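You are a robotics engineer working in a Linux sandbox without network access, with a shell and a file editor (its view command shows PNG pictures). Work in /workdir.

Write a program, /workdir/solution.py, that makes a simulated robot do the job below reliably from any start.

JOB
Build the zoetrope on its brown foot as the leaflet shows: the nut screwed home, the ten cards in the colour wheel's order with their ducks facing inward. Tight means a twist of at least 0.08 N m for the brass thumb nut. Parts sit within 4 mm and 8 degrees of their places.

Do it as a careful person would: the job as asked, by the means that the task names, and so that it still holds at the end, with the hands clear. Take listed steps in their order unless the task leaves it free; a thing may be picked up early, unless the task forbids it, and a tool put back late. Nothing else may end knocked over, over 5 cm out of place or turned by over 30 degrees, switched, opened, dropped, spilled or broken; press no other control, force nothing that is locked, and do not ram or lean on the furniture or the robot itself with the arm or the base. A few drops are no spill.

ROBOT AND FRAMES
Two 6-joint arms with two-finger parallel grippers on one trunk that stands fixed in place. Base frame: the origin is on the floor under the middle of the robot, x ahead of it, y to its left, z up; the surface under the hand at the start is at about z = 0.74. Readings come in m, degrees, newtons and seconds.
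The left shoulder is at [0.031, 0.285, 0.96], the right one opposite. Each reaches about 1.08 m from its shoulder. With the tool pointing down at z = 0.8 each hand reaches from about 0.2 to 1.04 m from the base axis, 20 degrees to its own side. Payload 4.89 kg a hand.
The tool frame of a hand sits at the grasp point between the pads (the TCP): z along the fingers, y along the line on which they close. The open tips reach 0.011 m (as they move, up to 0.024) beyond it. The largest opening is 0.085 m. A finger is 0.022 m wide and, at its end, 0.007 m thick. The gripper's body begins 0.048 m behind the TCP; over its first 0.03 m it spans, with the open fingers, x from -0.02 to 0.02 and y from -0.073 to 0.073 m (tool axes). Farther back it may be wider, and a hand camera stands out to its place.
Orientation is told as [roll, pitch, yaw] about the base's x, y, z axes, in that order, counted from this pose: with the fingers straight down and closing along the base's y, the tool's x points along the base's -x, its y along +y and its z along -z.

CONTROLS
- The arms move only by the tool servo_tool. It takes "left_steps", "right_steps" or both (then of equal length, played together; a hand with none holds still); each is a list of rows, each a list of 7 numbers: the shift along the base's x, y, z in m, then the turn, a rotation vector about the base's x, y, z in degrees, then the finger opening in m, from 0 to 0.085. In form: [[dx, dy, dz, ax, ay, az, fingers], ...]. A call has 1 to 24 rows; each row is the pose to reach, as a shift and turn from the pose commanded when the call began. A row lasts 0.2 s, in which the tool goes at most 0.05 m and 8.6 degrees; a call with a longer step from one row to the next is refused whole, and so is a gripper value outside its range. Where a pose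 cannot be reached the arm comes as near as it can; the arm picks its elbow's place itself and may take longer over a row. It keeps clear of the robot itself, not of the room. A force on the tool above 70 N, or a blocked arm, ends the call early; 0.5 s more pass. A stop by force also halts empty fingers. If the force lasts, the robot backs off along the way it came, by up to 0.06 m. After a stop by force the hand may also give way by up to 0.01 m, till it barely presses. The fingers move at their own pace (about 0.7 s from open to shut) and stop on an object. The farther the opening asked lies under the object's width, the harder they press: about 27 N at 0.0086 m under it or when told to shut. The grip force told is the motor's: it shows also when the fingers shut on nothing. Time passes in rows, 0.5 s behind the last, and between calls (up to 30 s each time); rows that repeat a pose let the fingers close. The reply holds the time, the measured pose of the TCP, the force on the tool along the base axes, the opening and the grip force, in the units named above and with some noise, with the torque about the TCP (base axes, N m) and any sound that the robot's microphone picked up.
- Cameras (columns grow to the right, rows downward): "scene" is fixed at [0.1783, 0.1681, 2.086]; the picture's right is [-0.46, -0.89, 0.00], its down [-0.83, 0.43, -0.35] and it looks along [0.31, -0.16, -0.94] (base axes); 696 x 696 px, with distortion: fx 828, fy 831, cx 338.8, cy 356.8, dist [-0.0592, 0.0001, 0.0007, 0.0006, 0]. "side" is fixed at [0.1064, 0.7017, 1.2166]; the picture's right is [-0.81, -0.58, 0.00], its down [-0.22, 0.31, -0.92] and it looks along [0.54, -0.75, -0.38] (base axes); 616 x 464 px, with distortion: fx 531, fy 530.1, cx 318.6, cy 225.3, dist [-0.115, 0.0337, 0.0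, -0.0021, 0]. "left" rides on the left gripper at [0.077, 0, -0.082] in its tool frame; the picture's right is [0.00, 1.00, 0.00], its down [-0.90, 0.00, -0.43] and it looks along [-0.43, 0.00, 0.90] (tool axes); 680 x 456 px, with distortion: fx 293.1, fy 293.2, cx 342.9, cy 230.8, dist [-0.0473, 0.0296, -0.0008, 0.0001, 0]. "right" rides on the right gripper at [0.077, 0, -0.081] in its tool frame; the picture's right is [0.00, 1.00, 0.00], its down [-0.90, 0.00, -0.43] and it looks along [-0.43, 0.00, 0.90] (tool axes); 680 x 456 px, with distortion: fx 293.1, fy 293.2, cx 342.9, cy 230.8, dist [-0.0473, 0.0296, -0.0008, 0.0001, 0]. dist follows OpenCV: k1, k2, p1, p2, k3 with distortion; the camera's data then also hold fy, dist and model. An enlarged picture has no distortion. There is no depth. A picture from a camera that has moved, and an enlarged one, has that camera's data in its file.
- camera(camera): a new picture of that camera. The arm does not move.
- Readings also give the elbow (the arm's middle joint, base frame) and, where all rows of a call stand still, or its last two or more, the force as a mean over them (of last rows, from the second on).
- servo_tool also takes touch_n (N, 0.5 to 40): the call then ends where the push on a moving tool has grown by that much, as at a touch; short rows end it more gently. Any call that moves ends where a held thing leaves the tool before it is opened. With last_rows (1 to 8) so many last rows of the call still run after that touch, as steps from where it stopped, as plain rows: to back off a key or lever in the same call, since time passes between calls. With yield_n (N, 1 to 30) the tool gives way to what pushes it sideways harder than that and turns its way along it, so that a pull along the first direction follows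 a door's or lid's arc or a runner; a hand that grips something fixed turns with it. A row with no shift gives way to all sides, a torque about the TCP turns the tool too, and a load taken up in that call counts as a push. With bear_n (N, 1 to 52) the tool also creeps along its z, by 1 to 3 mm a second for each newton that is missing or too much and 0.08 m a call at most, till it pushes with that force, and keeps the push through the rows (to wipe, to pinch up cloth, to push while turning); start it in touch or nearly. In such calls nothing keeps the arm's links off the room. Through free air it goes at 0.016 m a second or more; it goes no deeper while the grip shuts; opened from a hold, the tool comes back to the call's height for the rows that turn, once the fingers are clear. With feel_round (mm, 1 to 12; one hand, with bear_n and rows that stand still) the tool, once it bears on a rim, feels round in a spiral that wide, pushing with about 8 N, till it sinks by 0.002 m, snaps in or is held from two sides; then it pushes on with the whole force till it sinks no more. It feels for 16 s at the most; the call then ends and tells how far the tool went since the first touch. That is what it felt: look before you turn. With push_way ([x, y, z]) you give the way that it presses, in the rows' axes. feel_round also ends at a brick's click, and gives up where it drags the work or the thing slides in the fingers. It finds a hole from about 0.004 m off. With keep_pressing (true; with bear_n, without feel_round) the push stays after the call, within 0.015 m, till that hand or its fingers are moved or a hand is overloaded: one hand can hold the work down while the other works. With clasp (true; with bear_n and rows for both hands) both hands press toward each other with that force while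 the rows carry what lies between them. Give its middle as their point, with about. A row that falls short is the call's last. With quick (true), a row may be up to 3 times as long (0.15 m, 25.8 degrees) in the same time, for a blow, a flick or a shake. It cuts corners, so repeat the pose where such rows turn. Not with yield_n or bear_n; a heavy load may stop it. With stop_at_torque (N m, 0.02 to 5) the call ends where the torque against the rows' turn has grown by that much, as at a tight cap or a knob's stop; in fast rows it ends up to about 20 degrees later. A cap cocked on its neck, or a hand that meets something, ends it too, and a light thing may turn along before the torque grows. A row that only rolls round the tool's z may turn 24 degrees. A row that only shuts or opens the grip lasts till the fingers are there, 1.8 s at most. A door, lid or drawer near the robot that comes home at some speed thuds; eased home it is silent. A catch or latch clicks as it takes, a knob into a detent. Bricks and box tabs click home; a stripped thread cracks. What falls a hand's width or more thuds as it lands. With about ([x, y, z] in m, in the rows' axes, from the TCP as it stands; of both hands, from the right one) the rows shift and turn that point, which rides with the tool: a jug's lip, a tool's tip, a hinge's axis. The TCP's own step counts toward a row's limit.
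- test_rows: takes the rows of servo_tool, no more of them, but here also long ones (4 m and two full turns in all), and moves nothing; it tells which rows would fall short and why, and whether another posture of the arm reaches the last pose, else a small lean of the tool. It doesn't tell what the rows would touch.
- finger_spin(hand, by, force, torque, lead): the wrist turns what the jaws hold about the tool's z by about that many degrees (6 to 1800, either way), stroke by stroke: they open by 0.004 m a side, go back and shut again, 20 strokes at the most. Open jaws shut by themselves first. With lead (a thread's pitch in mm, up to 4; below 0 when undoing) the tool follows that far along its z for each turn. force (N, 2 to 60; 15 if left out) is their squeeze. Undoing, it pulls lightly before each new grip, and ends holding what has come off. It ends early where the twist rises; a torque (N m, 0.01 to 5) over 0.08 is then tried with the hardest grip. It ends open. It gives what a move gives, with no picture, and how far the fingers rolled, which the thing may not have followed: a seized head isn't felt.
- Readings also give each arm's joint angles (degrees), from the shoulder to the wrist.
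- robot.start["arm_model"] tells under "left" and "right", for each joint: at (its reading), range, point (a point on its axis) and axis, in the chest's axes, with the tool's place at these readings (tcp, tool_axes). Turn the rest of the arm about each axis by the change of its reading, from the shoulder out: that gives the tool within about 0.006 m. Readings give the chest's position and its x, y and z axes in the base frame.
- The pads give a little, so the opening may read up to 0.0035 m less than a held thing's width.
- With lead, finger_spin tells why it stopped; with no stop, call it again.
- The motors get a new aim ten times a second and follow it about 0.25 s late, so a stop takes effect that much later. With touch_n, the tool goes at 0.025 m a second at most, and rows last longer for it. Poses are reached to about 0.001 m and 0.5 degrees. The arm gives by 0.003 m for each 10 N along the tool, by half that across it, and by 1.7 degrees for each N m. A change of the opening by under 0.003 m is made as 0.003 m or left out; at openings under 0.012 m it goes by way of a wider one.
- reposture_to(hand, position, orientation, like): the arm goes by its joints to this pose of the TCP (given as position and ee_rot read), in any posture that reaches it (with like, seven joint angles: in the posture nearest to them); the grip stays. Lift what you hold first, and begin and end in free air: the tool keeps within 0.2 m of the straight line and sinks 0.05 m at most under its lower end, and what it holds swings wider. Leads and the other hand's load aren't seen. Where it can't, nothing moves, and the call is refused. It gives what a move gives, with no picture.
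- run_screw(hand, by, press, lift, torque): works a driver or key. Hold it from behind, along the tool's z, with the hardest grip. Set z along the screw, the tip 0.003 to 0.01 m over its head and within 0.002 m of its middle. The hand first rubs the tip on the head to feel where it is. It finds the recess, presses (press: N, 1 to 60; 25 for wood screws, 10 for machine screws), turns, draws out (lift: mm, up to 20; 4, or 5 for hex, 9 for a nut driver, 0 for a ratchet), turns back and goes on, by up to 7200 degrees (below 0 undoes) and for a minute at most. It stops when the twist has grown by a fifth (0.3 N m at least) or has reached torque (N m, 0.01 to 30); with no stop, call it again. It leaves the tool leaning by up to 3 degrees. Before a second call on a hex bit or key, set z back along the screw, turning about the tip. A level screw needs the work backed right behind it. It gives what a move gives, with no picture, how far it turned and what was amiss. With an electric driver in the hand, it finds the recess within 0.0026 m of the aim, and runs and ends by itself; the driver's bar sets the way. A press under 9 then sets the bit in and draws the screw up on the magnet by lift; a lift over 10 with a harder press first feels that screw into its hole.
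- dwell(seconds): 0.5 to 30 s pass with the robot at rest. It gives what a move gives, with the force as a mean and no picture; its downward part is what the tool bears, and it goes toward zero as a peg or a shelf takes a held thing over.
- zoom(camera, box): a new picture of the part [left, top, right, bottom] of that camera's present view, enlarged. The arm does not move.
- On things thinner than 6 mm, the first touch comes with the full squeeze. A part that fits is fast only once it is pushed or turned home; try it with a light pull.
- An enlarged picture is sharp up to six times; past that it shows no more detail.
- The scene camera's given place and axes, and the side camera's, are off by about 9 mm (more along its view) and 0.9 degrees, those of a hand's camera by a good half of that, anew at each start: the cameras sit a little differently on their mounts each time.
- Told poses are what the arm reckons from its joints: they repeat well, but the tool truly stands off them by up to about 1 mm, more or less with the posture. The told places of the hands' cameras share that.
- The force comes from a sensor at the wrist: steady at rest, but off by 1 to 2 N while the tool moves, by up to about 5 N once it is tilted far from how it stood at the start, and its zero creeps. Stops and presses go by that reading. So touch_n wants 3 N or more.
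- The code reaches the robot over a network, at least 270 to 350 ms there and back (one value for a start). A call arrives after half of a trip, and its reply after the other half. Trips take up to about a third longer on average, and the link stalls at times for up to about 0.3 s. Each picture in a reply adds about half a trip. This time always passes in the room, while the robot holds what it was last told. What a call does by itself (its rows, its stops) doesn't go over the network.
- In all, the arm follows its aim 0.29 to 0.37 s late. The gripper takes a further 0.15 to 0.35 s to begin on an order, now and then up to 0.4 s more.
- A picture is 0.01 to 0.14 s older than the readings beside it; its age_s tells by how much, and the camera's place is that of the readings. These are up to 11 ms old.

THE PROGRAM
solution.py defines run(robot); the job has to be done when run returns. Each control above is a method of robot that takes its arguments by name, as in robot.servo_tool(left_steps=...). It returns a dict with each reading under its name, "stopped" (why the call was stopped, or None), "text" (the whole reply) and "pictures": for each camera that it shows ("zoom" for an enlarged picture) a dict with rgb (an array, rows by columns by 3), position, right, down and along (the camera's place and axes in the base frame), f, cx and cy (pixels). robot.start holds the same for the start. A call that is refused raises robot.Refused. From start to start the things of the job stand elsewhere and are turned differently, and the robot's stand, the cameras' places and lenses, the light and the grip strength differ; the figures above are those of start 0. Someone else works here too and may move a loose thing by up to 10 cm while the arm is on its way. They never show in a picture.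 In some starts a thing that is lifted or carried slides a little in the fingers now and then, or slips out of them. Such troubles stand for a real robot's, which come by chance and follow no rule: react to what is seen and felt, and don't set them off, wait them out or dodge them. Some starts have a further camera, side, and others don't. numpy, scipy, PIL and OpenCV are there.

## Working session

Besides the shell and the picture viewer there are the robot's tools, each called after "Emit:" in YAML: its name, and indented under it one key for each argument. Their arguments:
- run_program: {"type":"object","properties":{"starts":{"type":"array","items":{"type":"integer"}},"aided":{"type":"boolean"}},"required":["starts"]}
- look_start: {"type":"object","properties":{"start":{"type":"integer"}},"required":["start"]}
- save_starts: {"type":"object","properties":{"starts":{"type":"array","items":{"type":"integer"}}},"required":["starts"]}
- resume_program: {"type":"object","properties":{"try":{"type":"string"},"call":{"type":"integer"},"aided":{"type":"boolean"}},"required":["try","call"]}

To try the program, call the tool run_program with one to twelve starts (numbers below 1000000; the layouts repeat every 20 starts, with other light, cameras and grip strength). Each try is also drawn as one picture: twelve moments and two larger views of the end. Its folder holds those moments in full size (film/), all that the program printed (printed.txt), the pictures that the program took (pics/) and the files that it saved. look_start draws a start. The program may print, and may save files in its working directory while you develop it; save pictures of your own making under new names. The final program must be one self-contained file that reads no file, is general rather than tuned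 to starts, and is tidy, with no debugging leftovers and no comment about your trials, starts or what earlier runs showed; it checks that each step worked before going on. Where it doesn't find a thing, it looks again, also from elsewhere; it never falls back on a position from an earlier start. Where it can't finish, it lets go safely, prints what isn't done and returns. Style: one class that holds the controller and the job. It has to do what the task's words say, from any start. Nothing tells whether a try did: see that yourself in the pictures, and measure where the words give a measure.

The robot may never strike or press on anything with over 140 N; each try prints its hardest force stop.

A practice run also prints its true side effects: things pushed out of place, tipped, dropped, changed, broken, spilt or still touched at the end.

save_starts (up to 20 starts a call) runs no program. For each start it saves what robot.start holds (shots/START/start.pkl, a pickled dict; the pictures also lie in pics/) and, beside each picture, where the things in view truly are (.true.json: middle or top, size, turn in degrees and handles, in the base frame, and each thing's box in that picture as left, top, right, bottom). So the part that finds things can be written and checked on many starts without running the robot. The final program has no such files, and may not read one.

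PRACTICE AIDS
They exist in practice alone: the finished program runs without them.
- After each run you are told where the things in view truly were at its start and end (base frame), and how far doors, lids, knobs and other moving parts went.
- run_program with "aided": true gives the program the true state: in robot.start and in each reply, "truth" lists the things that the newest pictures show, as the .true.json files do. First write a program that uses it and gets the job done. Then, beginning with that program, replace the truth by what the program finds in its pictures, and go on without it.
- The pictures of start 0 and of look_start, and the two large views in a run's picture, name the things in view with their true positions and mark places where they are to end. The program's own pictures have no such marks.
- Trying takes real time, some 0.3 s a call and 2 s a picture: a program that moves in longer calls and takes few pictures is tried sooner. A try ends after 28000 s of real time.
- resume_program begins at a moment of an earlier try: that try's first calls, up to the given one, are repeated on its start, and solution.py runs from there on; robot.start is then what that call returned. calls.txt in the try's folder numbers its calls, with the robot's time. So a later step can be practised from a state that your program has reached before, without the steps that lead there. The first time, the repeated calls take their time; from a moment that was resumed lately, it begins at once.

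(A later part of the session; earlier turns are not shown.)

```bash
cd /workdir/dev; sed -n 258,500p src/c_job.py
```

```text
            near, shifts = self.close_up(hand, view, apply(guess, PARTS[name].height * UP), 0.03), spread(0.01, 0.001)
            place, _, share = fit_ring(near, name, guess, [0.005, 0.0004, 0.005, 0.5, 10, 1e-3],
                                       raster(shifts, 0, shifts, 0, spread(20, 5), 0))
        self.say(hand, 'held', name, (six_of(inverse(guess) @ place) * [1e3, 1e3, 1e3, 57.3, 57.3, 57.3]).round(1), 'share %.2f' % share)  #DBG
        if share > 0.3:
            self.held[hand] = inverse(view.tool) @ place

    def put_on_spindle(self, hand, name):
        """Lowers a held part down the spindle and lets go of it there, unless it is lost on the way."""
        def underside():
            return self.carried(hand)[2, 3]

        def go_to(height, step, **options):
            self.move(hand, shifted(self.tool(hand), (height - underside()) * UP), step=step, **options)

        self.held[hand] = between_pads(self.held[hand])
        lowest, passed = (THREAD_START, THREAD_START + 0.0025) if name == "nut" else (PARTS[name].seat, SHOULDER - 0.004)
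        for _ in range(4):
            tool = self.level_goal(hand, self.axis + (TIP + 0.02) * UP) @ inverse(self.held[hand])
            self.travel(hand, tool, tool[2, 3], settle=2)
            if not self.holds(hand, name):
                break
            self.measure_held(hand, name)
            goal = pose(self.axis + (TIP + 0.002) * UP, turn(bearing(self.carried(hand)[:3, 0])))
            if self.bring(hand, self.held[hand], goal, touch_n=4):
                go_to(max(lowest - 0.001, SHOULDER - 0.007), 0.0015, touch_n=4)
                if underside() > passed and self.holds(hand, name):
                    self.play(hand, [self.tool(hand)] * 3, bear_n=5, feel_round=2, push_way=[0, 0, -1])
                    self.say(hand, 'felt %.1f' % (underside() * 1000))  #DBG
            if not self.holds(hand, name):
                break
            if underside() < passed:
                palm = apply(self.tool(hand), [0, 0, -0.044])[2]
                go_to(max(lowest + 0.0005, underside() + TIP - palm), 0.004, touch_n=4)
                self.say(hand, 'lowered %.1f' % (underside() * 1000))  #DBG
                break
            go_to(TIP + 0.02, 0.01)
        else:
            raise RuntimeError(f"the {name} would not go on the spindle")
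        self.set_fingers(hand, opening_for(name))
        self.move(hand, self.rise(hand, TIP + 0.04), step=0.02, settle=0)

    def height_on_spindle(self, hand, name):
        """How high a part's underside is on the spindle, or None if it is not on it."""
        part = PARTS[name]
        view, near = self.view_spindle(hand)
        guess = pose(self.axis + part.seat * UP)
        if name == "disc":
            place, _, share = fit_disc(view, disc_on_axis(view, self.axis), [0.002, 0.002, 0.006, 1, 1, 20])
        else:
            rim, heights = circle(part.radius, part.wall[1]), np.arange(-0.002, TIP + 0.002 - part.seat, 0.001)
            start = best_guess(near, rim, guess @ raster(0, 0, heights, 0, 0, 0), 0.0006)
            place, _, share = fit_outline([near], rim, start, [0.001, 0.001, 0.004, 0.1, 0.1, 1e-3], (0.001, 0.0008),
                                          edge_finder())
            face = project(near, apply(place, circle(0.7 * part.radius, part.height)[:, :3]))
            share *= likeness(near, sample(near.rgb, face[None], 0.0), name).mean() > 0.25
        self.say(hand, 'on spindle', name, (place[:3, 3] * 1000).round(1), 'tilt %.1f share %.2f' % (tilt_of(place), share))  #DBG
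        return place[2, 3] if share > 0.3 else None

    def mount_part(self, name):
        """Puts a part on the spindle, again if it is lost or caught; returns the hand that did it."""
        caught = None
        for _ in range(6):
            hand = self.pick(name, caught)
            if hand is None:
                continue
            self.put_on_spindle(hand, name)
            height = self.height_on_spindle(hand, name)
            if height is not None and height < (THREAD_START if name == "nut" else PARTS[name].seat) + 0.0035:
                return hand
            caught = None if height is None else pose(self.axis + height * UP)
        raise RuntimeError(f"the {name} could not be mounted")

    def roll(self, hand, degrees, **options):
        """Turns the tool about its own axis."""
        here, count = self.tool(hand), int(abs(degrees) / (12 if options else 22)) + 1
        path = [here @ pose(rotation=turn(angle)) for angle in np.linspace(0, degrees, count + 1)[1:]]
        return self.play(hand, path, **options)

    def tighten(self, hand, zero):
        """Turns the gripped nut on in small steps, bearing down so that the foot stays; True once it is tight."""
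        twists = [0.0] * 3
        while len(twists) < 40 and (len(twists) < 14 or np.mean(twists[-6:]) > 0.03):
            self.play(hand, [self.tool(hand) @ pose(rotation=turn(1.7))] * 3, bear_n=8)
            twists.append(self.state[hand + "_ft_torque"][2] - zero)
            if np.mean(twists[-3:]) > NUT_TORQUE or twists[-1] > 1.6 * NUT_TORQUE:
                self.say(hand, 'tight', np.round(twists[3:], 2))  #DBG
                return True
        self.say(hand, 'not tight', np.round(twists[3:], 2))  #DBG
        return False

    def screw_nut(self, hand):
        """Turns the nut down stroke by stroke until it resists, then tightens it."""
        first = np.clip(-self.posture(hand, tool_pose(self.axis))[1], -35, 35) + STROKE / 2
        grip = tool_pose(self.axis + (THREAD_START + 0.002 + tip_reach(0)) * UP, first)
        self.opening[hand] = 0.036
        self.travel(hand, shifted(grip, 0.02 * UP), grip[2, 3] + 0.02, settle=2)
        self.look(hand)
        resists = tight = False
        for stroke in range(24):
            self.bring(hand, np.eye(4), grip, 0.0 if stroke else 0.006, 0.0007)
            zero = self.state[hand + "_ft_torque"][2]
            self.set_fingers(hand, 0.0)
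            gripped = self.holds(hand, "nut")
            if gripped and resists:
                tight, resists = self.tighten(hand, zero), False
            elif gripped:
                resists = self.roll(hand, STROKE, bear_n=5, stop_at_torque=0.06)
            self.set_fingers(hand, 0.036)
            if tight or not gripped:
                break
            self.roll(hand, tool_angles(self.tool(hand))[0] - first)
        self.move(hand, self.rise(hand, TIP + 0.045), step=0.02, settle=0)
        height = self.height_on_spindle(hand, "nut")
        if not tight or height is None or height > PARTS["nut"].seat + 0.0035:
            raise RuntimeError("the nut could not be screwed home")

    # ------------------------------------------------------------ cards

    def read_rack(self):
        """Notes which card stands where in the rack."""
        for back in (0.1, 0.085, 0.115):
            places, colours = [], []
            self.opening["right"] = WIDE
            for x, ys in RACK_ROWS.items():
                camera = np.array([x - back, RACK_CORNERS[:, 1].mean(), 0.26])
                self.travel("right", self.within_reach("right", self.viewpoint("right", camera)))
                view = self.look("right")
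                places += [pose([x, y, RACK_FLOOR], turn(90)) for y in ys]
                colours += [card_colour(view, place, (0.066, 0.068, 0.07)) for place in places[len(colours):]]
            if all(colour is not None for colour in colours):
                names, worst = name_colours(colours, 0)
                print('rack', names, round(worst, 2))  #DBG
                if worst < 0.45:
                    self.rack = dict(zip(names, places))
                    return
        raise RuntimeError("the cards were not all found in the rack")

    def read_wheel(self):
        """The colours of the wheel, clockwise."""
        radii = np.array([0.026, 0.033, 0.04])[:, None, None]
        sectors = [WHEEL + radii * heading(np.array([-8.0, 0.0, 8.0]) - 36 * k) for k in range(10)]
        for back in (0.04, 0.08, 0.0):
            self.travel("left", self.viewpoint("left", WHEEL + [-back, -0.02, 0.27]))
            view = self.look("left")
            names, worst = name_colours([tones(view, np.median(sample(view.rgb, project(view, sector), 0.0), (0, 1)))
                                         for sector in sectors], 1)
            print('wheel', names, round(worst, 2))  #DBG
            if worst < 0.45:
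                return names
        raise RuntimeError("the colour wheel could not be read")

    def read_drum(self, hand):
        """Looks down into the drum and notes where cards stand in it; returns the drum's pose."""
        near = self.close_up(hand, self.look_down_axis(hand, 0.31, 12), self.axis + 0.09 * UP, 0.09)
        self.standing = cards_in_drum(near, self.axis)
        self.say(hand, 'standing', self.standing)  #DBG
        drum = pose(self.axis + DRUM * UP, turn(min(self.standing, default=0)))
        return drum if self.standing else fit_disc(near, drum, [0.0015, 0.0015, 0.0005, 0.8, 0.8, 20])[0]

    def swing(self, hand, degrees):
        """Turns the drum by the card that the hand holds in it."""
        here, pivot = self.tool(hand), pose(self.axis)
        shares = (1 - np.cos(np.linspace(0, np.pi, max(11, int(abs(degrees) / 3)))[1:])) / 2
        return self.play(hand, [pivot @ pose(rotation=turn(degrees * share)) @ inverse(pivot) @ here
                                for share in (*shares, 1)])

    def leave_card(self, hand, opening=0.013):
        self.set_fingers(hand, opening)
        self.move(hand, self.tool(hand) @ pose([0, 0, -CARD_PINCH - 0.012]), step=0.012, settle=0)

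    def reseat_card(self, hand, drum, way, swing=0.0):
        """Takes a card in the drum between the pads, which leans it inward; if asked, turns the drum by it."""
        slot = slot_pose(drum, way)
        tools = [slot @ top_grip(0.016, yaw) for yaw in (0, 180)]
        tool = min(tools, key=lambda option: abs(tool_angles(option)[0] + swing / 2))
        self.opening[hand] = 0.024
        self.travel(hand, tool @ pose([0, 0, -0.03]), 0.17, settle=2)
        self.look(hand)
        if self.bring(hand, np.eye(4), tool, 0.008, 0.0006, touch_n=4):
            self.set_fingers(hand, 0.0)
            self.say(hand, 'pinched', round(way))  #DBG
            if swing and self.holds(hand, "card"):
                self.move(hand, self.tool(hand) @ pose([0, 0, 0.009]), step=0.0015, touch_n=4)
                self.swing(hand, swing)
        self.leave_card(hand, 0.016)

    def next_slot(self, hand, order):
        """Notes which cards are in, and has the next one's slot near the station; returns its bearing."""
        for _ in range(5):
            drum = self.read_drum(hand)
            ends = [way for way in self.standing if (way - 36) % 360 not in self.standing]
            if len(ends) > 1:
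                continue
            self.done = [step for step in self.done if step not in order] + order[:len(self.standing)]
            if not ends:
                return bearing(slot_pose(drum, STATION)[:3, 3] - self.axis)
            off = wrap(STATION + 36 - ends[0])
            if abs(off) < 18:
                return STATION - off
            self.reseat_card(hand, drum, ends[0], np.clip(off, -90, 90))
        raise RuntimeError("the cards in the drum are not as they should be")

    def take_card(self, colour):
        """Grips a card in the rack with the right hand."""
        place = self.rack.pop(colour)
        tool, self.lost = place @ top_grip(), place[:3, 3]
        self.opening["right"] = opening_for("card")
        self.travel("right", shifted(tool, 0.04 * UP), 0.155, settle=2, apart=0.15)
        self.look("right")
        if not self.grip("right", "card", place, tool):
            return False
        self.held["right"] = pose([0, 0, self.tool("right")[2, 3] - RACK_FLOOR], DOWN)
        return True

    def measure_card(self, watch, edge_on):
        """Finds where the card sits in the right hand's fingers, by a view of its face and one of its edge."""
        guess = self.carried("right")
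        near = self.close_up("left", watch, apply(guess, 0.025 * UP), 0.06)
        motions = raster(spread(0.008, 0.001), 0, np.arange(-0.028, 0.01, 0.001), 0, spread(12, 2), 0)
        place, _, share = fit_card(near, guess, motions, [0.005, 0.0002, 0.02, 0.2, 8, 0.2])
        place, _, edge = fit_card_edge(edge_on, place if share > 0.4 else guess)
        self.say("right", 'card', (six_of(inverse(guess) @ place) * [1e3, 1e3, 1e3, 57.3, 57.3, 57.3]).round(1), 'share %.2f %.2f' % (share, edge))  #DBG
        self.held["right"] = inverse(self.tool("right")) @ place

    def insert_card(self, watch, way):
        """Puts the right hand's card into the slot at this bearing; returns that slot, or None if the card is lost."""
        hand, guess = "right", pose(self.axis + DRUM * UP, turn(way))
        outside = shifted(slot_pose(guess, way), 0.028 * UP + 0.02 * heading(way))
        for attempt in range(6):
            if not self.move(hand, self.tool(hand) @ pose([0, 0, -0.016]), step=0.005, settle=0):
                tool = outside @ inverse(self.held[hand])
                self.travel(hand, tool, tool[2, 3] + 0.028, settle=2, apart=0.15)
            if not self.holds(hand, "card"):
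                return None
            near = self.close_up(hand, self.look(hand), self.axis + (DRUM + RIM) * UP, 0.095)
            drum, _, share = fit_disc(near, guess, [0.0015, 0.0015, 0.0005, 0.8, 0.8, 20])
            self.say(hand, 'drum', (drum[:3, 3] * 1000).round(1), 'yaw %.1f tilt %.1f share %.2f' % (wrap(bearing(drum[:3, 0]) - way, 36), tilt_of(drum), share))  #DBG
            slot = slot_pose(drum, way)
            self.measure_card(watch, near)
            aim = slot @ pose([0, (0, 0, 0.0008, -0.0008, 0.0016, -0.0016)[attempt], 0.012])
            if self.bring(hand, self.held[hand], aim, 0.008, touch_n=4):
                self.move(hand, self.carried(hand) @ pose([0, 0, -0.0135]) @ inverse(self.held[hand]),
```

```bash
cd /workdir/dev; cat src/b_robot.py
```

```text
# ---------------------------------------------------------------- the gripper's shape

def tip_reach(opening):
    """How far the fingertips reach beyond the tool point."""
    return float(np.interp(opening, [0.025, 0.04, 0.055, 0.07, 0.085], [0.0245, 0.0233, 0.0208, 0.017, 0.0112]))


def top_grip(depth=CARD_PINCH, yaw=0.0):
    """The tool pose, in a card's frame, that pinches its upper end so deep."""
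    return tool_pose([0, 0, CARD_HEIGHT - depth + tip_reach(0)], yaw)


def finger_boxes(opening):
    """Boxes round the fingers and their links: lower and upper corner in the tool's frame."""
    tip, inner = tip_reach(opening), opening / 2
    one_side = [((-0.011, inner, tip - 0.040), (0.011, inner + 0.008, tip)),
                ((-0.011, inner, tip - 0.040), (0.011, inner + 0.015, tip - 0.008)),
                ((-0.018, inner, tip - 0.055), (0.018, inner + 0.024, tip - 0.032)),
                ((-0.020, 0.0, -0.080), (0.020, 0.5 * inner + 0.052, tip - 0.052))]
    return [np.sort(np.array(box) * [1, side, 1], 0) for box in one_side for side in (-1, 1)]


def box_corners(box):
    return np.array([[x, y, z] for x in box[:, 0] for y in box[:, 1] for z in box[:, 2]])


def other_hand(hand):
    return HANDS[1 - HANDS.index(hand)]


def thickness_of(name):
    """How thick a part is where it is gripped; a card may also be taken by its width or its length."""
    flat = {"band": BAND_OUTER - BAND_INNER, "card": CARD_THICKNESS, "width": CARD_WIDTH, "length": CARD_HEIGHT}
    return flat.get(name) or 2 * PARTS[name].radius


def opening_for(name):
    special = {"band": 0.024, "card": 0.018, "width": 0.046, "length": 0.08, "drag": 0.004}
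    return special.get(name) or thickness_of(name) + 0.016


def squeeze_for(name):
    """The opening to ask for in a grip; edge to edge, a card is squeezed only lightly."""
    return thickness_of(name) - 0.0035 if name in ("width", "length") else 0.0


def grips(name, place):
    """The tool poses in which a part can be taken, each with a cost."""
    tip = tip_reach(0)
    if name == "band":
        wall = np.array([(BAND_OUTER + BAND_INNER) / 2, 0, BAND_HEIGHT - BAND_PINCH + tip])
        return [(place @ pose(rotation=turn(way)) @ tool_pose(wall, yaw), 0.0)
                for way in range(0, 360, 10) for yaw in (-90, 90)]
    options = []
    for lean in (0,) if name == "disc" else (0, -8, -16, -24):
        corner = 0.011 * np.sin(np.radians(abs(lean)))
        reach = tool_pose([1.2 * corner, 0, max(PARTS[name].pinch, corner + 0.0005)], pitch=lean) @ pose([0, 0, -tip])
        options += [(place @ pose(rotation=turn(yaw)) @ reach, 0.04 * abs(lean) + 0.3 * (lean != 0))
                    for yaw in range(0, 360, 15)]
    return options


def edge_grips(name, middle, angles, shares):
    """The tool poses that take a card by its width or length, each with a cost.

    At an angle of 90 degrees the tool stands square on the card; shares tell where along the edges it grips.
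    The fingertips go past the card, or else down onto what it lies on.
    """
    frame = middle if name == "width" else middle @ pose(rotation=turn(pitch=90))
    half, tip = (CARD_WIDTH + CARD_HEIGHT - thickness_of(name)) / 2, tip_reach(opening_for(name))
    edge = apply(frame, spread(half, 0.001)[:, None] * UP)
    tips = np.vstack([box_corners(box) for box in finger_boxes(opening_for(name))[:2]])
    options = []
    for angle, share, yaw in product(angles, shares, (90, -90)):
        tool = frame @ pose(share * half * UP, turn(roll=angle)) @ tool_pose([0, 0, tip - 0.008], yaw)
        if tilt_of(tool) < 140:
            continue
        corners = apply(tool, tips)
        gap = min(0, (corners[:, 2] - terrain(corners, True)).min() / -tool[2, 2])
        local = apply(inverse(tool @ pose(gap * UP)), edge)
        covered = np.clip(tip + 0.001 - local[np.abs(local[:, 0]) < 0.011, 2], 0, 0.004).sum()
        if covered > 0.02:
            options.append((tool @ pose(min(0, gap + 0.003) * UP), 0.02 * (180 - tilt_of(tool)) + 0.04 / covered))
    return options


def face_grips(middle, spins, yaws, shares, slants):
    """The tool poses that pinch a card's faces over an edge, each with a cost; at no spin that edge is the top."""
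    options = []
    for spin, yaw, share, slant, depth in product(spins, yaws, shares, slants, (CARD_PINCH, 0.02, 0.015, 0.011)):
        along, up = (CARD_HEIGHT, CARD_WIDTH) if spin % 180 else (CARD_WIDTH, CARD_HEIGHT)
        tips = pose(rotation=turn(pitch=spin)) @ pose([share * (along / 2 - 0.011), 0, up / 2 - depth], turn(pitch=slant))
        options.append((middle @ tips @ tool_pose(tip_reach(0) * UP, yaw), 0.01 / depth + 0.02 * abs(slant)))
    return options


def drag_holds(middle):
    """The tool poses that set the shut fingertips on a lying card, each with a cost."""
    spots = apply(middle, [[x, 0, z] for x in (-0.008, 0.008) for z in spread(0.026, 0.013)])
    return [(pose(spot, lean @ turn(yaw) @ DOWN) @ pose(-tip_reach(0) * UP), 3.0)
            for lean, spot, yaw in product(leanings([20]), spots, range(0, 360, 30))
            if abs(lean[:, 2] @ middle[:3, 1]) > 0.7]


def between_pads(held):
    """A round part's pose in the tool's frame once the pads have centred and squared it."""
    axis = held[:3, 2] * [1, 0, 1] / np.hypot(held[0, 2], held[2, 2])
    return pose(held[:3, 3] * [1, 0, 1], np.c_[np.cross([0, 1.0, 0], axis), [0, 1, 0], axis])


def slot_pose(drum, way):
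    """The pose for a card in the slot nearest to this bearing: duck inward, leaning in a little."""
    step = 36 * round((way - bearing(drum[:3, 0])) / 36)
    return drum @ pose(rotation=turn(step)) @ SLOT @ pose(rotation=turn(roll=-2.3)) @ inverse(PIVOT)


class Zoetrope:
    """The controller of both arms and the job."""

    def __init__(self, robot):
        self.robot = robot
        self.state = robot.start
        self.grid = grid_outline()
        self.opening = {hand: WIDE for hand in HANDS}
        self.told_mount = {hand: inverse(self.told_tool(hand)) @ make_view(robot.start["pictures"][hand]).told
                           for hand in HANDS}
        self.mount = dict(self.told_mount)
        self.board = {}
        self.held = {hand: None for hand in HANDS}
        self.load = {}
        self.survey = []
        self.axis = FOOT_PLACE.copy()
        self.likely = {}
        self.loose = {}
        self.rack = {}
        self.standing = {}
        self.lost = None
        self.done = []

    # ------------------------------------------------------------ moving

    def told_tool(self, hand):
        roll, pitch, yaw = self.state[hand + "_ee_rot"]
        return tool_pose(self.state[hand + "_position"], yaw, roll, pitch)

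    def tool(self, hand):
        return inverse(self.board[hand]) @ self.told_tool(hand)

    def play(self, hand, path, **options):
        """Runs the tool through poses of the board's frame; returns why it stopped early, if it did."""
        origin = self.told_tool(hand)
        path = [self.board[hand] @ place for place in path]
        for first in range(0, len(path), 24):
            rows = [[*(place[:3, 3] - origin[:3, 3]),
                     *Rotation.from_matrix(place[:3, :3] @ origin[:3, :3].T).as_rotvec(degrees=True),
                     self.opening[hand]] for place in path[first:first + 24]]
            self.state = self.robot.servo_tool(**{hand + "_steps": np.array(rows).tolist()}, **options)
            if self.state["stopped"]:
                self.say(hand, 'STOP ' + self.state["stopped"][:110])  #DBG
                return self.state["stopped"]
            origin = path[first:first + 24][-1]
        return None

    def move(self, hand, *goals, step=0.04, settle=1, **options):
        """Goes to each goal in a straight line, turning the wrist the way that keeps within its range."""
        path, here = [], self.tool(hand)
        for goal in goals:
            start, end = (np.r_[place[:3, 3], tool_angles(place)] for place in (here, goal))
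            way = end - start
            count = int(max(1, np.ceil(np.linalg.norm(way[:3]) / step), np.ceil(np.linalg.norm(way[3:]) / 7.5)))
            path += [tool_pose(row[:3], *row[3:]) for row in np.linspace(start, end, count + 1)[1:]]
            here = goal
        return self.play(hand, path + path[-1:] * settle, **options)

    def set_fingers(self, hand, opening):
        self.opening[hand] = opening
        self.held[hand] = None
        self.state = self.robot.servo_tool(**{hand + "_steps": [[0, 0, 0, 0, 0, 0, opening]] * 2})

    def width(self, hand):
        return self.state[hand + "_grip_width"]

    def rise(self, hand, height):
        """The present tool pose, raised to at least this height."""
        here = self.tool(hand)
        return shifted(here, UP * max(0, height - here[2, 3]))

    def posture(self, hand, tool):
        """How much farther from its shoulder the arm could put this tool pose, and how its wrist is twisted there."""
        told = self.board[hand] @ tool
        wrist = told[:3, 3] - 0.242 * told[:3, 2] - [0.06, 0.42 * SIDE[hand], 0.96]
        offset = np.degrees(np.arcsin(0.134 / max(np.hypot(*wrist[:2]), 0.2)))
        across = heading(bearing(wrist) + SIDE[hand] * offset + 90)
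        link = np.cross(told[:3, 2], across)
        link /= np.linalg.norm(link)
        yaw = tool_angles(tool)[0]
        return (0.817 - np.linalg.norm(wrist + 0.134 * SIDE[hand] * across - 0.1 * link),
                yaw - wrap(yaw - bearing(-link @ told[:3, :3])))

    def spare_reach(self, hand, tool):
        return self.posture(hand, tool)[0]

    def twist(self, hand, tool):
        return abs(self.posture(hand, tool)[1])

    def within_reach(self, hand, tool):
        """The same pose, drawn toward the shoulder as far as it needs."""
        shoulder = apply(inverse(self.board[hand]), [0.06, 0.42 * SIDE[hand], 0])
        inward = (shoulder - tool[:3, 3]) * [1, 1, 0]
        while self.spare_reach(hand, tool) < 0.015:
            tool = shifted(tool, 0.005 * inward / np.linalg.norm(inward))
        return tool

    def park(self, hand):
        self.move(hand, self.within_reach(hand, self.rise(hand, 0.18)),
                  tool_pose([-0.1, 0.3 * SIDE[hand], 0.23]), settle=0)

    def travel(self, hand, goal, height=0.16, apart=0.26, **options):
        """Goes up to a clear height, over to the goal and down to it, with the other arm out of the way."""
        if np.linalg.norm((self.tool(other_hand(hand)) - goal)[:2, 3]) < apart:
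            self.make_room(other_hand(hand), goal)
        over = shifted(goal, UP * max(0, height - goal[2, 3]))
        return self.move(hand, self.within_reach(hand, self.rise(hand, height)),
                         self.within_reach(hand, over), goal, **options)

    def make_room(self, hand, place):
        y = SIDE[hand] * max(0.3, SIDE[hand] * place[1, 3] + 0.3)
        self.move(hand, self.within_reach(hand, self.rise(hand, 0.18)), tool_pose([-0.1, y, 0.23]), settle=0)

    def viewpoint(self, hand, camera, yaw=0.0, roll=0.0, pitch=0.0):
        """The tool pose that puts the hand's camera at this place."""
        tool = tool_pose((0, 0, 0), yaw, roll, pitch)
        return shifted(tool, camera - apply(tool, self.mount[hand][:3, 3]))

    # ------------------------------------------------------------ looking

    def snap(self, hand, box=(0, 0, 680, 456)):
        """A picture from a hand's camera, with its pose in the board's frame."""
        view = make_view(self.robot.zoom(camera=hand, box=[int(edge) for edge in box])["pictures"]["zoom"])
        view.tool = inverse(self.board[hand]) @ view.told @ inverse(self.told_mount[hand])
        view.pose = view.tool @ self.mount[hand]
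        view.hidden = np.zeros(view.rgb.shape[:2], np.float32)
        for box in finger_boxes(self.state[hand + "_grip_width"]):
            corners = np.clip(project(view, apply(view.tool, box_corners(box))), -9999, 9999)
            cv2.fillConvexPoly(view.hidden, cv2.convexHull(corners.astype(np.int32)), 1.0)
        return view

    def register(self, hand, view, reaches=(0.004, 0.002, 0.001)):
        """Corrects a view's pose, and with it the board's place for this arm, by the mat's grid."""
        slack = reaches[0] * np.array([1, 1, 1, 100, 100, 100])
        change, agree, _ = fit_outline([view], self.grid, np.eye(4), slack, reaches, find_lines)
        if agree < 100:
            return False
        view.pose, view.tool = inverse(change) @ view.pose, inverse(change) @ view.tool
        self.board[hand] = self.board[hand] @ change
        return True

    def look(self, hand):
        view = self.snap(hand)
        self.register(hand, view)
        view.white = white_of(view)
        return view

    def close_up(self, hand, view, point, half):
        """An enlarged picture of what lies within half of a point of the view just taken."""
        size = np.clip(half * view.f / ((point - view.pose[:3, 3]) @ view.pose[:3, 2]) / 228, 1 / 6, 1)
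        size = size * np.array([340, 228])
        middle = np.clip(project(view, point), size, [680, 456] - size)
        near = self.snap(hand, [*(middle - size), *(middle + size)])
        near.white = view.white
        return near

    # ------------------------------------------------------------ board and cameras

    def rough_board(self, views):
        """The pose of the mat-sized rectangle that holds the most blue."""
        step, best = 0.005, (-np.inf, None)
        flat = plane_points(np.zeros(3), (0.65, 0.85), step)
        for yaw in range(-44, 45, 2):
            frame = pose([0.7, 0, 0.74 + BOARD_THICKNESS], turn(yaw))
            points = apply(frame, flat)
            blue = sum(np.nan_to_num((blueness(sample(view.rgb, project(view, points))) > 0.1) * 1.0)
                       for view in views)
            score = cv2.blur(blue, tuple(int(2 * half / step) | 1 for half in MAT[::-1]))
            if score.max() > best[0]:
                best = score.max(), frame @ pose(flat.reshape(-1, 3)[score.argmax()])
        return best[1]

    def lock_on_grid(self, hand, view):
        """Finds the grid from a rough guess, and the right cell of it by the mat's rim."""
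        fits = [fit_outline([view], self.grid, pose([x, y, 0]), [0.02, 0.02, 0.01, 1, 1, 3],
                            (0.02, 0.012, 0.006, 0.002), find_lines)
                for x in (0, -0.017, 0.017) for y in (0, -0.017, 0.017)]
        change, agree, _ = max(fits, key=lambda fit: fit[1])
        if agree < 150:
            return False
        flat = plane_points(np.zeros(3), MAT + 0.1, 0.005)
        pixels = project(view, apply(change, flat))
        blue = (blueness(sample(view.rgb, pixels, 0.0)) > 0.1) - 0.1
        blue *= in_sight(view, pixels)
        cells = [CELL * (i, j) for i in (0, -1, 1) for j in (0, -1, 1, -2, 2)]
        cell = max(cells, key=lambda shift: blue[(np.abs(flat[..., :2] - shift) < MAT).all(-1)].sum())
        change = change @ pose([*cell, 0])
        view.pose, view.tool = inverse(change) @ view.pose, inverse(change) @ view.tool
        self.board[hand] = self.board[hand] @ change
        return self.register(hand, view)

    def calibrate(self, hand):
        """Finds the board, and how the camera truly sits on the hand, from views with the wrist turned."""
        side = SIDE[hand]
        for x, y in ((-0.02, 0.2), (-0.08, 0.15), (0.02, 0.25)):
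            self.move(hand, self.within_reach(hand, tool_pose([x, y * side, 0.27])))
            views = [self.snap(hand)]
            if self.lock_on_grid(hand, views[0]):
                break
        else:
            raise RuntimeError("the mat's grid was not found")
        self.survey.append(views[0])
        views = []
        middle = self.within_reach(hand, tool_pose([-0.03, 0.09 * side, 0.2]))[:3, 3]
        for angles in ((0, 0, 0), (0, 22, 0), (0, -22, 0), (100 * side, 0, 0), (-100 * side, 0, 0)):
            self.move(hand, tool_pose(middle, *angles), settle=2)
            view = self.snap(hand)
            if self.register(hand, view, (0.018, 0.01, 0.004, 0.002, 0.001)):
                views.append(view)
                if len(views) > 2:
                    self.solve_mount(hand, views)
        if len(views) < 4:
            raise RuntimeError(f"the {hand} camera could not be calibrated")
        self.survey += views
        for view in self.survey:
            view.white = white_of(view)

    def solve_mount(self, hand, views):
        tools = [view.told @ inverse(self.told_mount[hand]) for view in views]
        board = self.board[hand]

        def misses(change):
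            mount, frame = self.told_mount[hand] @ motion(change[:6]), board @ motion(change[6:])
            errors = [six_of(inverse(frame @ view.pose) @ tool @ mount) for tool, view in zip(tools, views)]
            return np.r_[(np.array(errors) / np.repeat([0.0003, 0.001], 3)).ravel(), change[:6] / 0.01]

        fit = least_squares(misses, np.zeros(12), x_scale=0.001, loss="soft_l1")
        self.mount[hand] = self.told_mount[hand] @ motion(fit.x[:6])
        self.board[hand] = board @ motion(fit.x[6:])

    def set_up(self):
        pictures = self.robot.start["pictures"]
        board = self.rough_board([make_view(pictures[name]) for name in ("left", "right", "scene")])
        self.board = {hand: board for hand in HANDS}
        self.park("right")
        for hand in HANDS:
            self.calibrate(hand)
            self.park(hand)

    def say(self, hand, *text):  #DBG
        t = self.tool(hand); l = self.state  #DBG
        print('[%d %.0fs]' % (getattr(self.robot, 'k', 0), l['time_s']), hand[0], *text, '| tcp', (t[:3, 3] * 1000).round(1), tool_angles(t).round(1), 'F', l[hand + '_wrist_force'], 'w', l[hand + '_grip_width'])  #DBG
```

```bash
cd /workdir/dev; cat src/a_head.py src/a_search.py
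```

```text
"""Builds the zoetrope: bead, disc, washer, nut, ten cards and band, in the leaflet's order.

All places are in the board's frame: origin at the middle of the mat's top, x toward the
leaflet, y toward the colour wheel. The mat's printed grid gives each hand camera's pose in
that frame, and every part is measured where it lies and again in the hand.
"""
from itertools import product
from types import SimpleNamespace

import cv2
import numpy as np
from scipy.ndimage import uniform_filter
from scipy.optimize import least_squares, linear_sum_assignment
from scipy.spatial import cKDTree
from scipy.spatial.transform import Rotation

HANDS = ("left", "right")
SIDE = {"left": 1.0, "right": -1.0}
DOWN = np.diag([-1.0, 1.0, -1.0])
UP = np.array([0.0, 0.0, 1.0])
FACING = np.array([0.0, 1.0, 0.0])  # where a card's duck looks, in the card's own frame
WIDE = 0.085

# The kit, in metres.
BOARD_THICKNESS = 0.016
MAT = np.array([0.164, 0.399])
CELL = np.array([0.049697, 0.049875])
MAT_COLOUR = np.array([0.787, 1.0, 1.243])
FOOT_PLACE, FOOT_RADIUS, FOOT_TOP = np.array([-0.06, 0.0, 0.0]), 0.055, 0.026
SHOULDER, THREAD_START, TIP, TIP_RADIUS = 0.088, 0.095, 0.101, 0.0021
NUT_TORQUE, STROKE = 0.12, 276.0
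PARTS = {  # heights: of its wall's edges, of the fingertips on it, and of its underside when mounted
    "bead": SimpleNamespace(radius=0.011, height=0.014, hole=0.0043, wall=(0.0, 0.014), pinch=0.005, seat=0.026),
    "disc": SimpleNamespace(radius=0.014, height=0.040, hole=0.0043, wall=(0.005, 0.04), pinch=0.017, seat=0.040),
    "washer": SimpleNamespace(radius=0.013, height=0.008, hole=0.0043, wall=(0.0, 0.008), pinch=0.002, seat=0.080),
    "nut": SimpleNamespace(radius=0.0128, height=0.014, hole=0.0033, wall=(0.0046, 0.0134), pinch=0.004, seat=0.089),
}
DISC_RADIUS, RIM, SLOT_RADIUS, SLOT_FLOOR = 0.079, 0.015, 0.066, 0.005
BAND_OUTER, BAND_INNER, BAND_HEIGHT, BAND_PINCH = 0.0746, 0.0721, 0.024, 0.009
CARD_WIDTH, CARD_THICKNESS, CARD_HEIGHT, CARD_PINCH = 0.036, 0.0024, 0.072, 0.026
DRUM = PARTS["disc"].seat
BAND_SEAT, CARD_TOPS = DRUM + RIM, DRUM + SLOT_FLOOR + CARD_HEIGHT
STATION = -90.0  # the bearing from the spindle at which the cards are put in
RACK_CORNERS, RACK_TOP, RACK_FLOOR = np.array([[-0.116, -0.351], [0.064, -0.118]]), 0.016, 0.004
RACK_ROWS = {-0.1: (-0.175, -0.235, -0.295), -0.025: (-0.145, -0.205, -0.265, -0.325), 0.05: (-0.175, -0.235, -0.295)}
PEGS = ((0.08, 0.035), (0.08, 0.105))
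WHEEL = np.array([-0.0785, 0.3385, 0.0])
COLOURS = {  # redness and blueness on a card; brightness, redness and blueness on the wheel
    "red": ((1.00, -0.12), (-0.34, 0.77, -0.05)), "orange": ((0.59, -0.73), (0.18, 0.26, -0.34)),
    "yellow": ((0.24, -0.95), (0.44, -0.01, -0.45)), "green": ((-0.56, -0.68), (0.40, -0.53, -0.59)),
    "teal": ((-0.95, -0.08), (0.41, -0.87, -0.01)), "blue": ((-0.61, 0.38), (0.25, -0.49, 0.25)),
    "purple": ((0.35, 0.60), (-0.15, 0.34, 0.57)), "pink": ((0.41, 0.19), (0.28, 0.16, 0.15)),
    "brown": ((0.37, -0.43), (-0.12, 0.30, -0.33)), "white": ((0.00, 0.00), (0.47, -0.03, 0.04)),
}


# ---------------------------------------------------------------- geometry

def pose(position=(0, 0, 0), rotation=np.eye(3)):
    matrix = np.eye(4)
    matrix[:3, :3] = rotation
    matrix[:3, 3] = position
    return matrix


def turn(yaw=0.0, roll=0.0, pitch=0.0):
    return Rotation.from_euler("xyz", [roll, pitch, yaw], degrees=True).as_matrix()


def tool_pose(position, yaw=0.0, roll=0.0, pitch=0.0):
    return pose(position, turn(yaw, roll, pitch) @ DOWN)


def tool_angles(tool):
    """Yaw, roll and pitch of a tool pose."""
    roll, pitch, yaw = Rotation.from_matrix(tool[:3, :3] @ DOWN).as_euler("xyz", degrees=True)
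    return np.array([yaw, roll, pitch])


def motion(six):
    """The pose for a shift and a rotation vector."""
    return pose(six[:3], Rotation.from_rotvec(six[3:6]).as_matrix())


def six_of(matrix):
    return np.r_[matrix[:3, 3], Rotation.from_matrix(matrix[:3, :3]).as_rotvec()]


def shifted(matrix, shift):
    return pose(shift) @ matrix


def apply(matrix, points):
    return np.asarray(points) @ matrix[:3, :3].T + matrix[:3, 3]


def inverse(matrix):
    return pose(-matrix[:3, :3].T @ matrix[:3, 3], matrix[:3, :3].T)


def heading(degrees):
    angle = np.radians(degrees)
    return np.stack([np.cos(angle), np.sin(angle), np.zeros_like(angle)], -1)


def bearing(vector):
    return np.degrees(np.arctan2(vector[1], vector[0]))


def wrap(degrees, period=360.0):
    return (degrees + period / 2) % period - period / 2


def tilt_of(matrix):
    return np.degrees(np.arccos(np.clip(matrix[2, 2], -1, 1)))


def segment(start, end, step):
    """An outline, as rows of point and tangent, along a straight line."""
    start, end = np.asarray(start, float), np.asarray(end, float)
    length = np.linalg.norm(end - start)
    count = max(2, int(round(length / step)))
    points = start + (np.arange(count)[:, None] + 0.5) / count * (end - start)
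    return np.hstack([points, np.tile((end - start) / length, (count, 1))])


def circle(radius, height, count=72):
    angles = np.arange(count) * 360.0 / count
    return np.hstack([radius * heading(angles) + height * UP, heading(angles + 90)])


def grid_outline():
    """The mat's printed lines, without their crossings."""
    xs, ys = np.arange(-3, 4) * CELL[0] - 0.00025, (np.arange(16) - 7.5) * CELL[1] - 0.00025
    lines = [segment((x, a + 0.004, 0), (x, b - 0.004, 0), 0.006) for x in xs for a, b in zip(ys, ys[1:])]
    lines += [segment((a + 0.004, y, 0), (b - 0.004, y, 0), 0.006) for y in ys for a, b in zip(xs, xs[1:])]
    return np.vstack(lines)


# ---------------------------------------------------------------- pictures

def make_view(picture):
    """A picture with its camera's pose as the robot tells it."""
    u, _, v = np.linalg.svd(np.array([picture["right"], picture["down"], picture["along"]]).T)
    told = pose(picture["position"], u @ v)
    return SimpleNamespace(rgb=np.asarray(picture["rgb"], np.float32), told=told, pose=told, f=picture["f"],
                           centre=np.array([picture["cx"], picture["cy"]]) - 0.5, hidden=None, white=None)


def project(view, points):
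    local = (np.asarray(points) - view.pose[:3, 3]) @ view.pose[:3, :3]
    return local[..., :2] / np.maximum(local[..., 2:], 1e-4) * view.f + view.centre


def sample(image, pixels, outside=np.nan):
    flat = np.clip(pixels, -9, 9999).astype(np.float32).reshape(-1, pixels.shape[-2], 2)
    values = cv2.remap(image, flat, None, cv2.INTER_LINEAR, borderValue=[outside] * 4)
    return values.reshape(pixels.shape[:-1] + image.shape[2:])


def in_sight(view, pixels):
    """Whether these pixels lie in the picture and clear of the camera's own gripper."""
    hidden = view.hidden if view.hidden is not None else np.zeros(view.rgb.shape[:2], np.float32)
    return sample(hidden, pixels, 1.0) < 0.01


def plane_points(middle, half, step):
    """A level raster of points round a middle."""
    xs, ys = (np.arange(-round(h / step), round(h / step) + 1) * step for h in half)
    return np.stack([*np.meshgrid(xs, ys, indexing="ij"), np.zeros((len(xs), len(ys)))], -1) + middle


def blueness(rgb):
    return (rgb[..., 2] - rgb[..., 0]) / (rgb[..., 2] + rgb[..., 0] + 20)


def find_lines(profile, offsets, scale):
    """Where a thin bright line on blue crosses each profile, and whether one does."""
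    flank = np.maximum(3.0, 0.0016 * scale)[:, None]
    left, middle, right = profile(offsets - flank), profile(offsets), profile(offsets + flank)
    on_mat = (blueness(left) > 0.07) & (blueness(right) > 0.07) & (np.abs(left - right).max(-1) < 25)
    strength = np.nan_to_num(np.where(on_mat, middle[..., 0] - np.maximum(left[..., 0], right[..., 0]), 0))
    found = offsets[np.arange(len(offsets)), strength.argmax(1)]
    for _ in range(2):
        near = found[:, None] + np.linspace(-1, 1, 15) * flank
        red = np.nan_to_num(profile(near)[..., 0])
        red -= np.maximum(red[:, :1], red[:, -1:])
        red = np.clip(red - 0.15 * red.max(1, keepdims=True), 0, None) + 1e-6
        found = (red * near).sum(1) / red.sum(1)
    return found, strength.max(1) > 10


def match_outline(view, outline, placement, reach, finder):
    """Pairs outline points with image features that lie within reach, across the outline."""
    points = apply(placement, outline[:, :3])
    pixels = project(view, points)
    seen = in_sight(view, pixels[None])[0]
    outline, points, pixels = outline[seen], points[seen], pixels[seen]
    if not len(points):
        return None
    along = project(view, points + 1e-4 * outline[:, 3:6] @ placement[:3, :3].T) - pixels
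    along /= np.linalg.norm(along, axis=1, keepdims=True) + 1e-12
    across = along[:, ::-1] * [-1, 1]
    scale = view.f / ((points - view.pose[:3, 3]) @ view.pose[:3, 2])

    def profile(offsets):
        line = pixels[:, None] + offsets[..., None] * across[:, None]
        return sum(sample(view.rgb, line + k * along[:, None]) for k in (-1.5, 0, 1.5)) / 3

    span = np.maximum(reach * scale, 2.0)
    found, good = finder(profile, span[:, None] * np.linspace(-1, 1, 41), scale)
    return SimpleNamespace(view=view, points=outline[good, :3], across=across[good], scale=scale[good],
                           pixels=(pixels + found[:, None] * across)[good], looked=len(points))


def fit_outline(views, outline, guess, slack, reaches, finder, start=None):
    """Refines a thing's pose so that its outline meets the pictures.

    slack holds the expected errors of the guess along and about its own axes (m, degrees).
    Returns the pose, how many points agree with it, and their share of those in sight.
    """
    slack = np.r_[slack[:3], np.radians(slack[3:])]
    change = np.zeros(6) if start is None else six_of(inverse(guess) @ start) / slack
    for reach in reaches:
        placement = guess @ motion(change * slack)
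        matches = [match_outline(view, outline(view, placement) if callable(outline) else outline,
                                 placement, reach, finder) for view in views]
        matches = [m for m in matches if m is not None]
        if sum(len(m.points) for m in matches) < 12:
            return guess, 0, 0.0
        noise = np.concatenate([np.maximum(0.3, 0.15 * reach * m.scale) for m in matches])

        def misses(trial):
            there = guess @ motion(trial * slack)
            return np.concatenate([((project(m.view, apply(there, m.points)) - m.pixels) * m.across).sum(1)
                                   for m in matches]) / noise

        for _ in range(6):
            error = misses(change)
            slopes = np.stack([(misses(change + 1e-3 * axis) - error) / 1e-3 for axis in np.eye(6)], 1)
            weighted = slopes.T * (0.25 / (1 + error ** 2) ** 1.5)
            change = change - np.linalg.solve(weighted @ slopes + np.eye(6), weighted @ error + change)
    agree = int((np.abs(misses(change)) < 2).sum())
    return guess @ motion(change * slack), agree, agree / sum(m.looked for m in matches)


def best_of(fits):
    return max(fits, key=lambda fit: fit[2])


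# ---------------------------------------------------------------- a card that has fallen

CARD_MIDDLE = pose([0, 0, CARD_HEIGHT / 2])


def card_likeness(view, colour):
    """How well each pixel suits a card's colour, however pale; colours that fill the view count for little."""
    light, red, blue = tones(view, cv2.GaussianBlur(view.rgb, (0, 0), 1.0))
    known = np.array(COLOURS[colour][0])
    share = np.clip((red * known[0] + blue * known[1]) / (known @ known + 1e-6), 0.5, 1.3)
    like = np.exp(-((red - share * known[0]) ** 2 + (blue - share * known[1]) ** 2) / 0.2 ** 2)
    bins = tuple(np.clip((tone + 2) / step, 0, 59).astype(int) for tone, step in ((light, 0.15), (red, 0.07), (blue, 0.07)))
    counts = np.zeros((60, 60, 60))
    np.add.at(counts, bins, 1.0 / like.size)
    common = uniform_filter(counts, 3)[bins] * 27
    return (like / (1 + (common / 0.06) ** 2) * (1 - view.hidden)).astype(np.float32)


def soften(views, images, size):
    return [cv2.GaussianBlur(image, (0, 0), size * view.f / 0.25) for view, image in zip(views, images)]


def card_rim(inset=0.0, step=0.004):
    """A card's edges round its middle."""
    corners = np.array([[-1, 0, -1], [-1, 0, 1], [1, 0, 1], [1, 0, -1]]) * [CARD_WIDTH / 2 - inset, 0, CARD_HEIGHT / 2 - inset]
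    return np.vstack([segment(corners[k - 1], corners[k], step) for k in range(4)])


def card_scores(views, images, places):
    """How well the card's colour ends at its edges, for each of many poses of its middle."""
    inside, outside = card_rim(0.004, 0.007)[:, :3], card_rim(-0.005, 0.009)[:, :3]
    inside = inside[np.abs(inside[:, 2]) > 0.02]
    total = 0.0
    for view, image in zip(views, images):
        sight = places[:, :3, 3] - view.pose[:3, 3]
        facing = np.abs((sight * places[:, :3, 1]).sum(1)) / np.linalg.norm(sight, axis=1)
        within, round_it = (sample(image, project(view, placed(places, points)), 0.0).mean(1) for points in (inside, outside))
        total = total + np.sqrt(facing) * (within - round_it)
    return total / len(views)


def rough_cards(views, images, middle):
    """Rough poses for a card, round the places where all views show its colour."""
    soft, blurred = (soften(views, images, size) for size in (0.003, 0.01))
    points = np.concatenate([plane_points(np.r_[middle[:2], z], (0.18, 0.18), 0.006) for z in np.arange(0, 0.09, 0.012)])
    votes = sum(np.sqrt(sample(image, project(view, points), 0.0)) for view, image in zip(views, blurred)).ravel()
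    points = points.reshape(-1, 3)
    turns = np.array([pose(rotation=turn(yaw, roll) @ turn(pitch=spin)) for roll in range(0, 91, 18)
                      for yaw in range(0, 360, 20 if roll < 70 else 45 if roll < 90 else 360) for spin in range(0, 180, 20)])
    shifts = raster(*[spread(0.012, 0.012)] * 3, 0, 0, 0)
    for _ in range(4):
        peak = points[votes.argmax()]
        votes[np.linalg.norm((points - peak) * [1, 1, 0.4], axis=1) < 0.025] = 0
        places = (pose(peak) @ shifts[:, None] @ turns).reshape(-1, 4, 4)
        scores = np.concatenate([card_scores(views, soft, batch) for batch in np.array_split(places, 8)])
        for place in places[np.argsort(-scores)[:60:6]]:
            for size in (1.0, 1.0, 0.6, 0.6, 0.3, 0.3):
                trials = place @ raster(*np.outer(size * np.array([0.005] * 3 + [10] * 3), [0, -1, 1]))
                place = trials[card_scores(views, soft if size > 0.5 else images, trials).argmax()]
            yield place


def cut_corners(view, middle):
    """How much is missing from the corners at a card's lower end, less that at its upper end."""
    inward, missing = np.arange(-0.002, 0.0061, 0.00025), 0.0
    across, along = np.meshgrid(CARD_WIDTH / 2 - inward, CARD_HEIGHT / 2 - inward, indexing="ij")
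    for side, end in product((-1, 1), (-1, 1)):
        points = apply(middle, np.stack([side * across, 0 * across, end * along], -1))
        level = np.log(sample(view.rgb, project(view, points), 0.0) + 30)
        inside = np.exp(-np.square((level - level[20:, 20:].mean((0, 1))) / 0.15).sum(-1))
        square = np.outer(inside[:, -6:].mean(1), inside[-6:].mean(0))
        clean = inside[18:, 18:].min() * (1 - inside[:3].mean()) * (1 - inside[:, :3].mean())
        missing -= end * clean * np.clip((square - inside)[:20, :20].sum() / 32, -0.5, 1.5)
    return missing


def right_way_round(views, colour, middle):
    """A card's pose, turned so that the duck is in front and its head up; and whether the views leave no doubt."""
    def tone(xs, zs):
        pixels = project(view, apply(middle, [[x, 0, z] for x in xs for z in zs]))
        return np.array(tones(view, np.median(sample(view.rgb, pixels[None], 0.0), (0, 1))))

    def unlike(one, other):
        return ramp(np.linalg.norm((one - other) * [0.4, 1, 1]), 0.15, 0.35)

    front, up, xs = 0.0, 2.5 * middle[2, 2], spread(0.006, 0.002)
    for view in views:
        sight = apply(inverse(middle), view.pose[:3, 3])
        facing = sight[1] / np.linalg.norm(sight)
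        ends = [tone((-0.015, 0.015), end * np.array([0.02, 0.022, 0.024])) for end in (-1, 1)]
        if max(colour_miss(end[1:], colour, 0.3) for end in ends) < 0.35 and abs(facing) > 0.2:
            lower, upper = (unlike(tone(xs, end * np.array([0.02, 0.022, 0.024])), ends[end > 0]) for end in (-1, 1))
            duck = unlike(tone(xs, spread(0.002, 0.001)), np.mean(ends, 0))
            front += facing * (2 * max(duck, lower, upper) - 1)
            up += 3 * abs(facing) * (upper - lower)
        up += facing ** 2 * cut_corners(view, middle)
    print('   way round: front %.2f up %.2f' % (front, up))  #DBG
    sure, (front, up) = bool(abs(front) > 0.5 and abs(up) > 1.5), np.copysign(1, [front, up])
    return middle @ np.diag([front * up, front, up, 1]), sure


def search_card(views, colour, middle, likely, taken):
    """The pose of the middle of a card that lies anyhow near a place, and the share of its edges that is seen.

    likely holds poses to try as well, taken those of the other cards.
    """
    images, fits = [card_likeness(view, colour) for view in views], []
    for place in (*likely, *rough_cards(views, images, middle)):
        for _ in range(2):
            place, _, share = fit_outline(views, card_rim(step=0.002), place, [0.004] * 3 + [8] * 3,
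                                          (0.004, 0.003, 0.002), edge_finder())
        share *= all(np.linalg.norm((place - other)[:3, 3]) > 0.009 for other in taken)
        fits.append((place, share, share ** 2 * card_scores(views, images, place[None])[0]))
    return best_of(fits)[:2]
```

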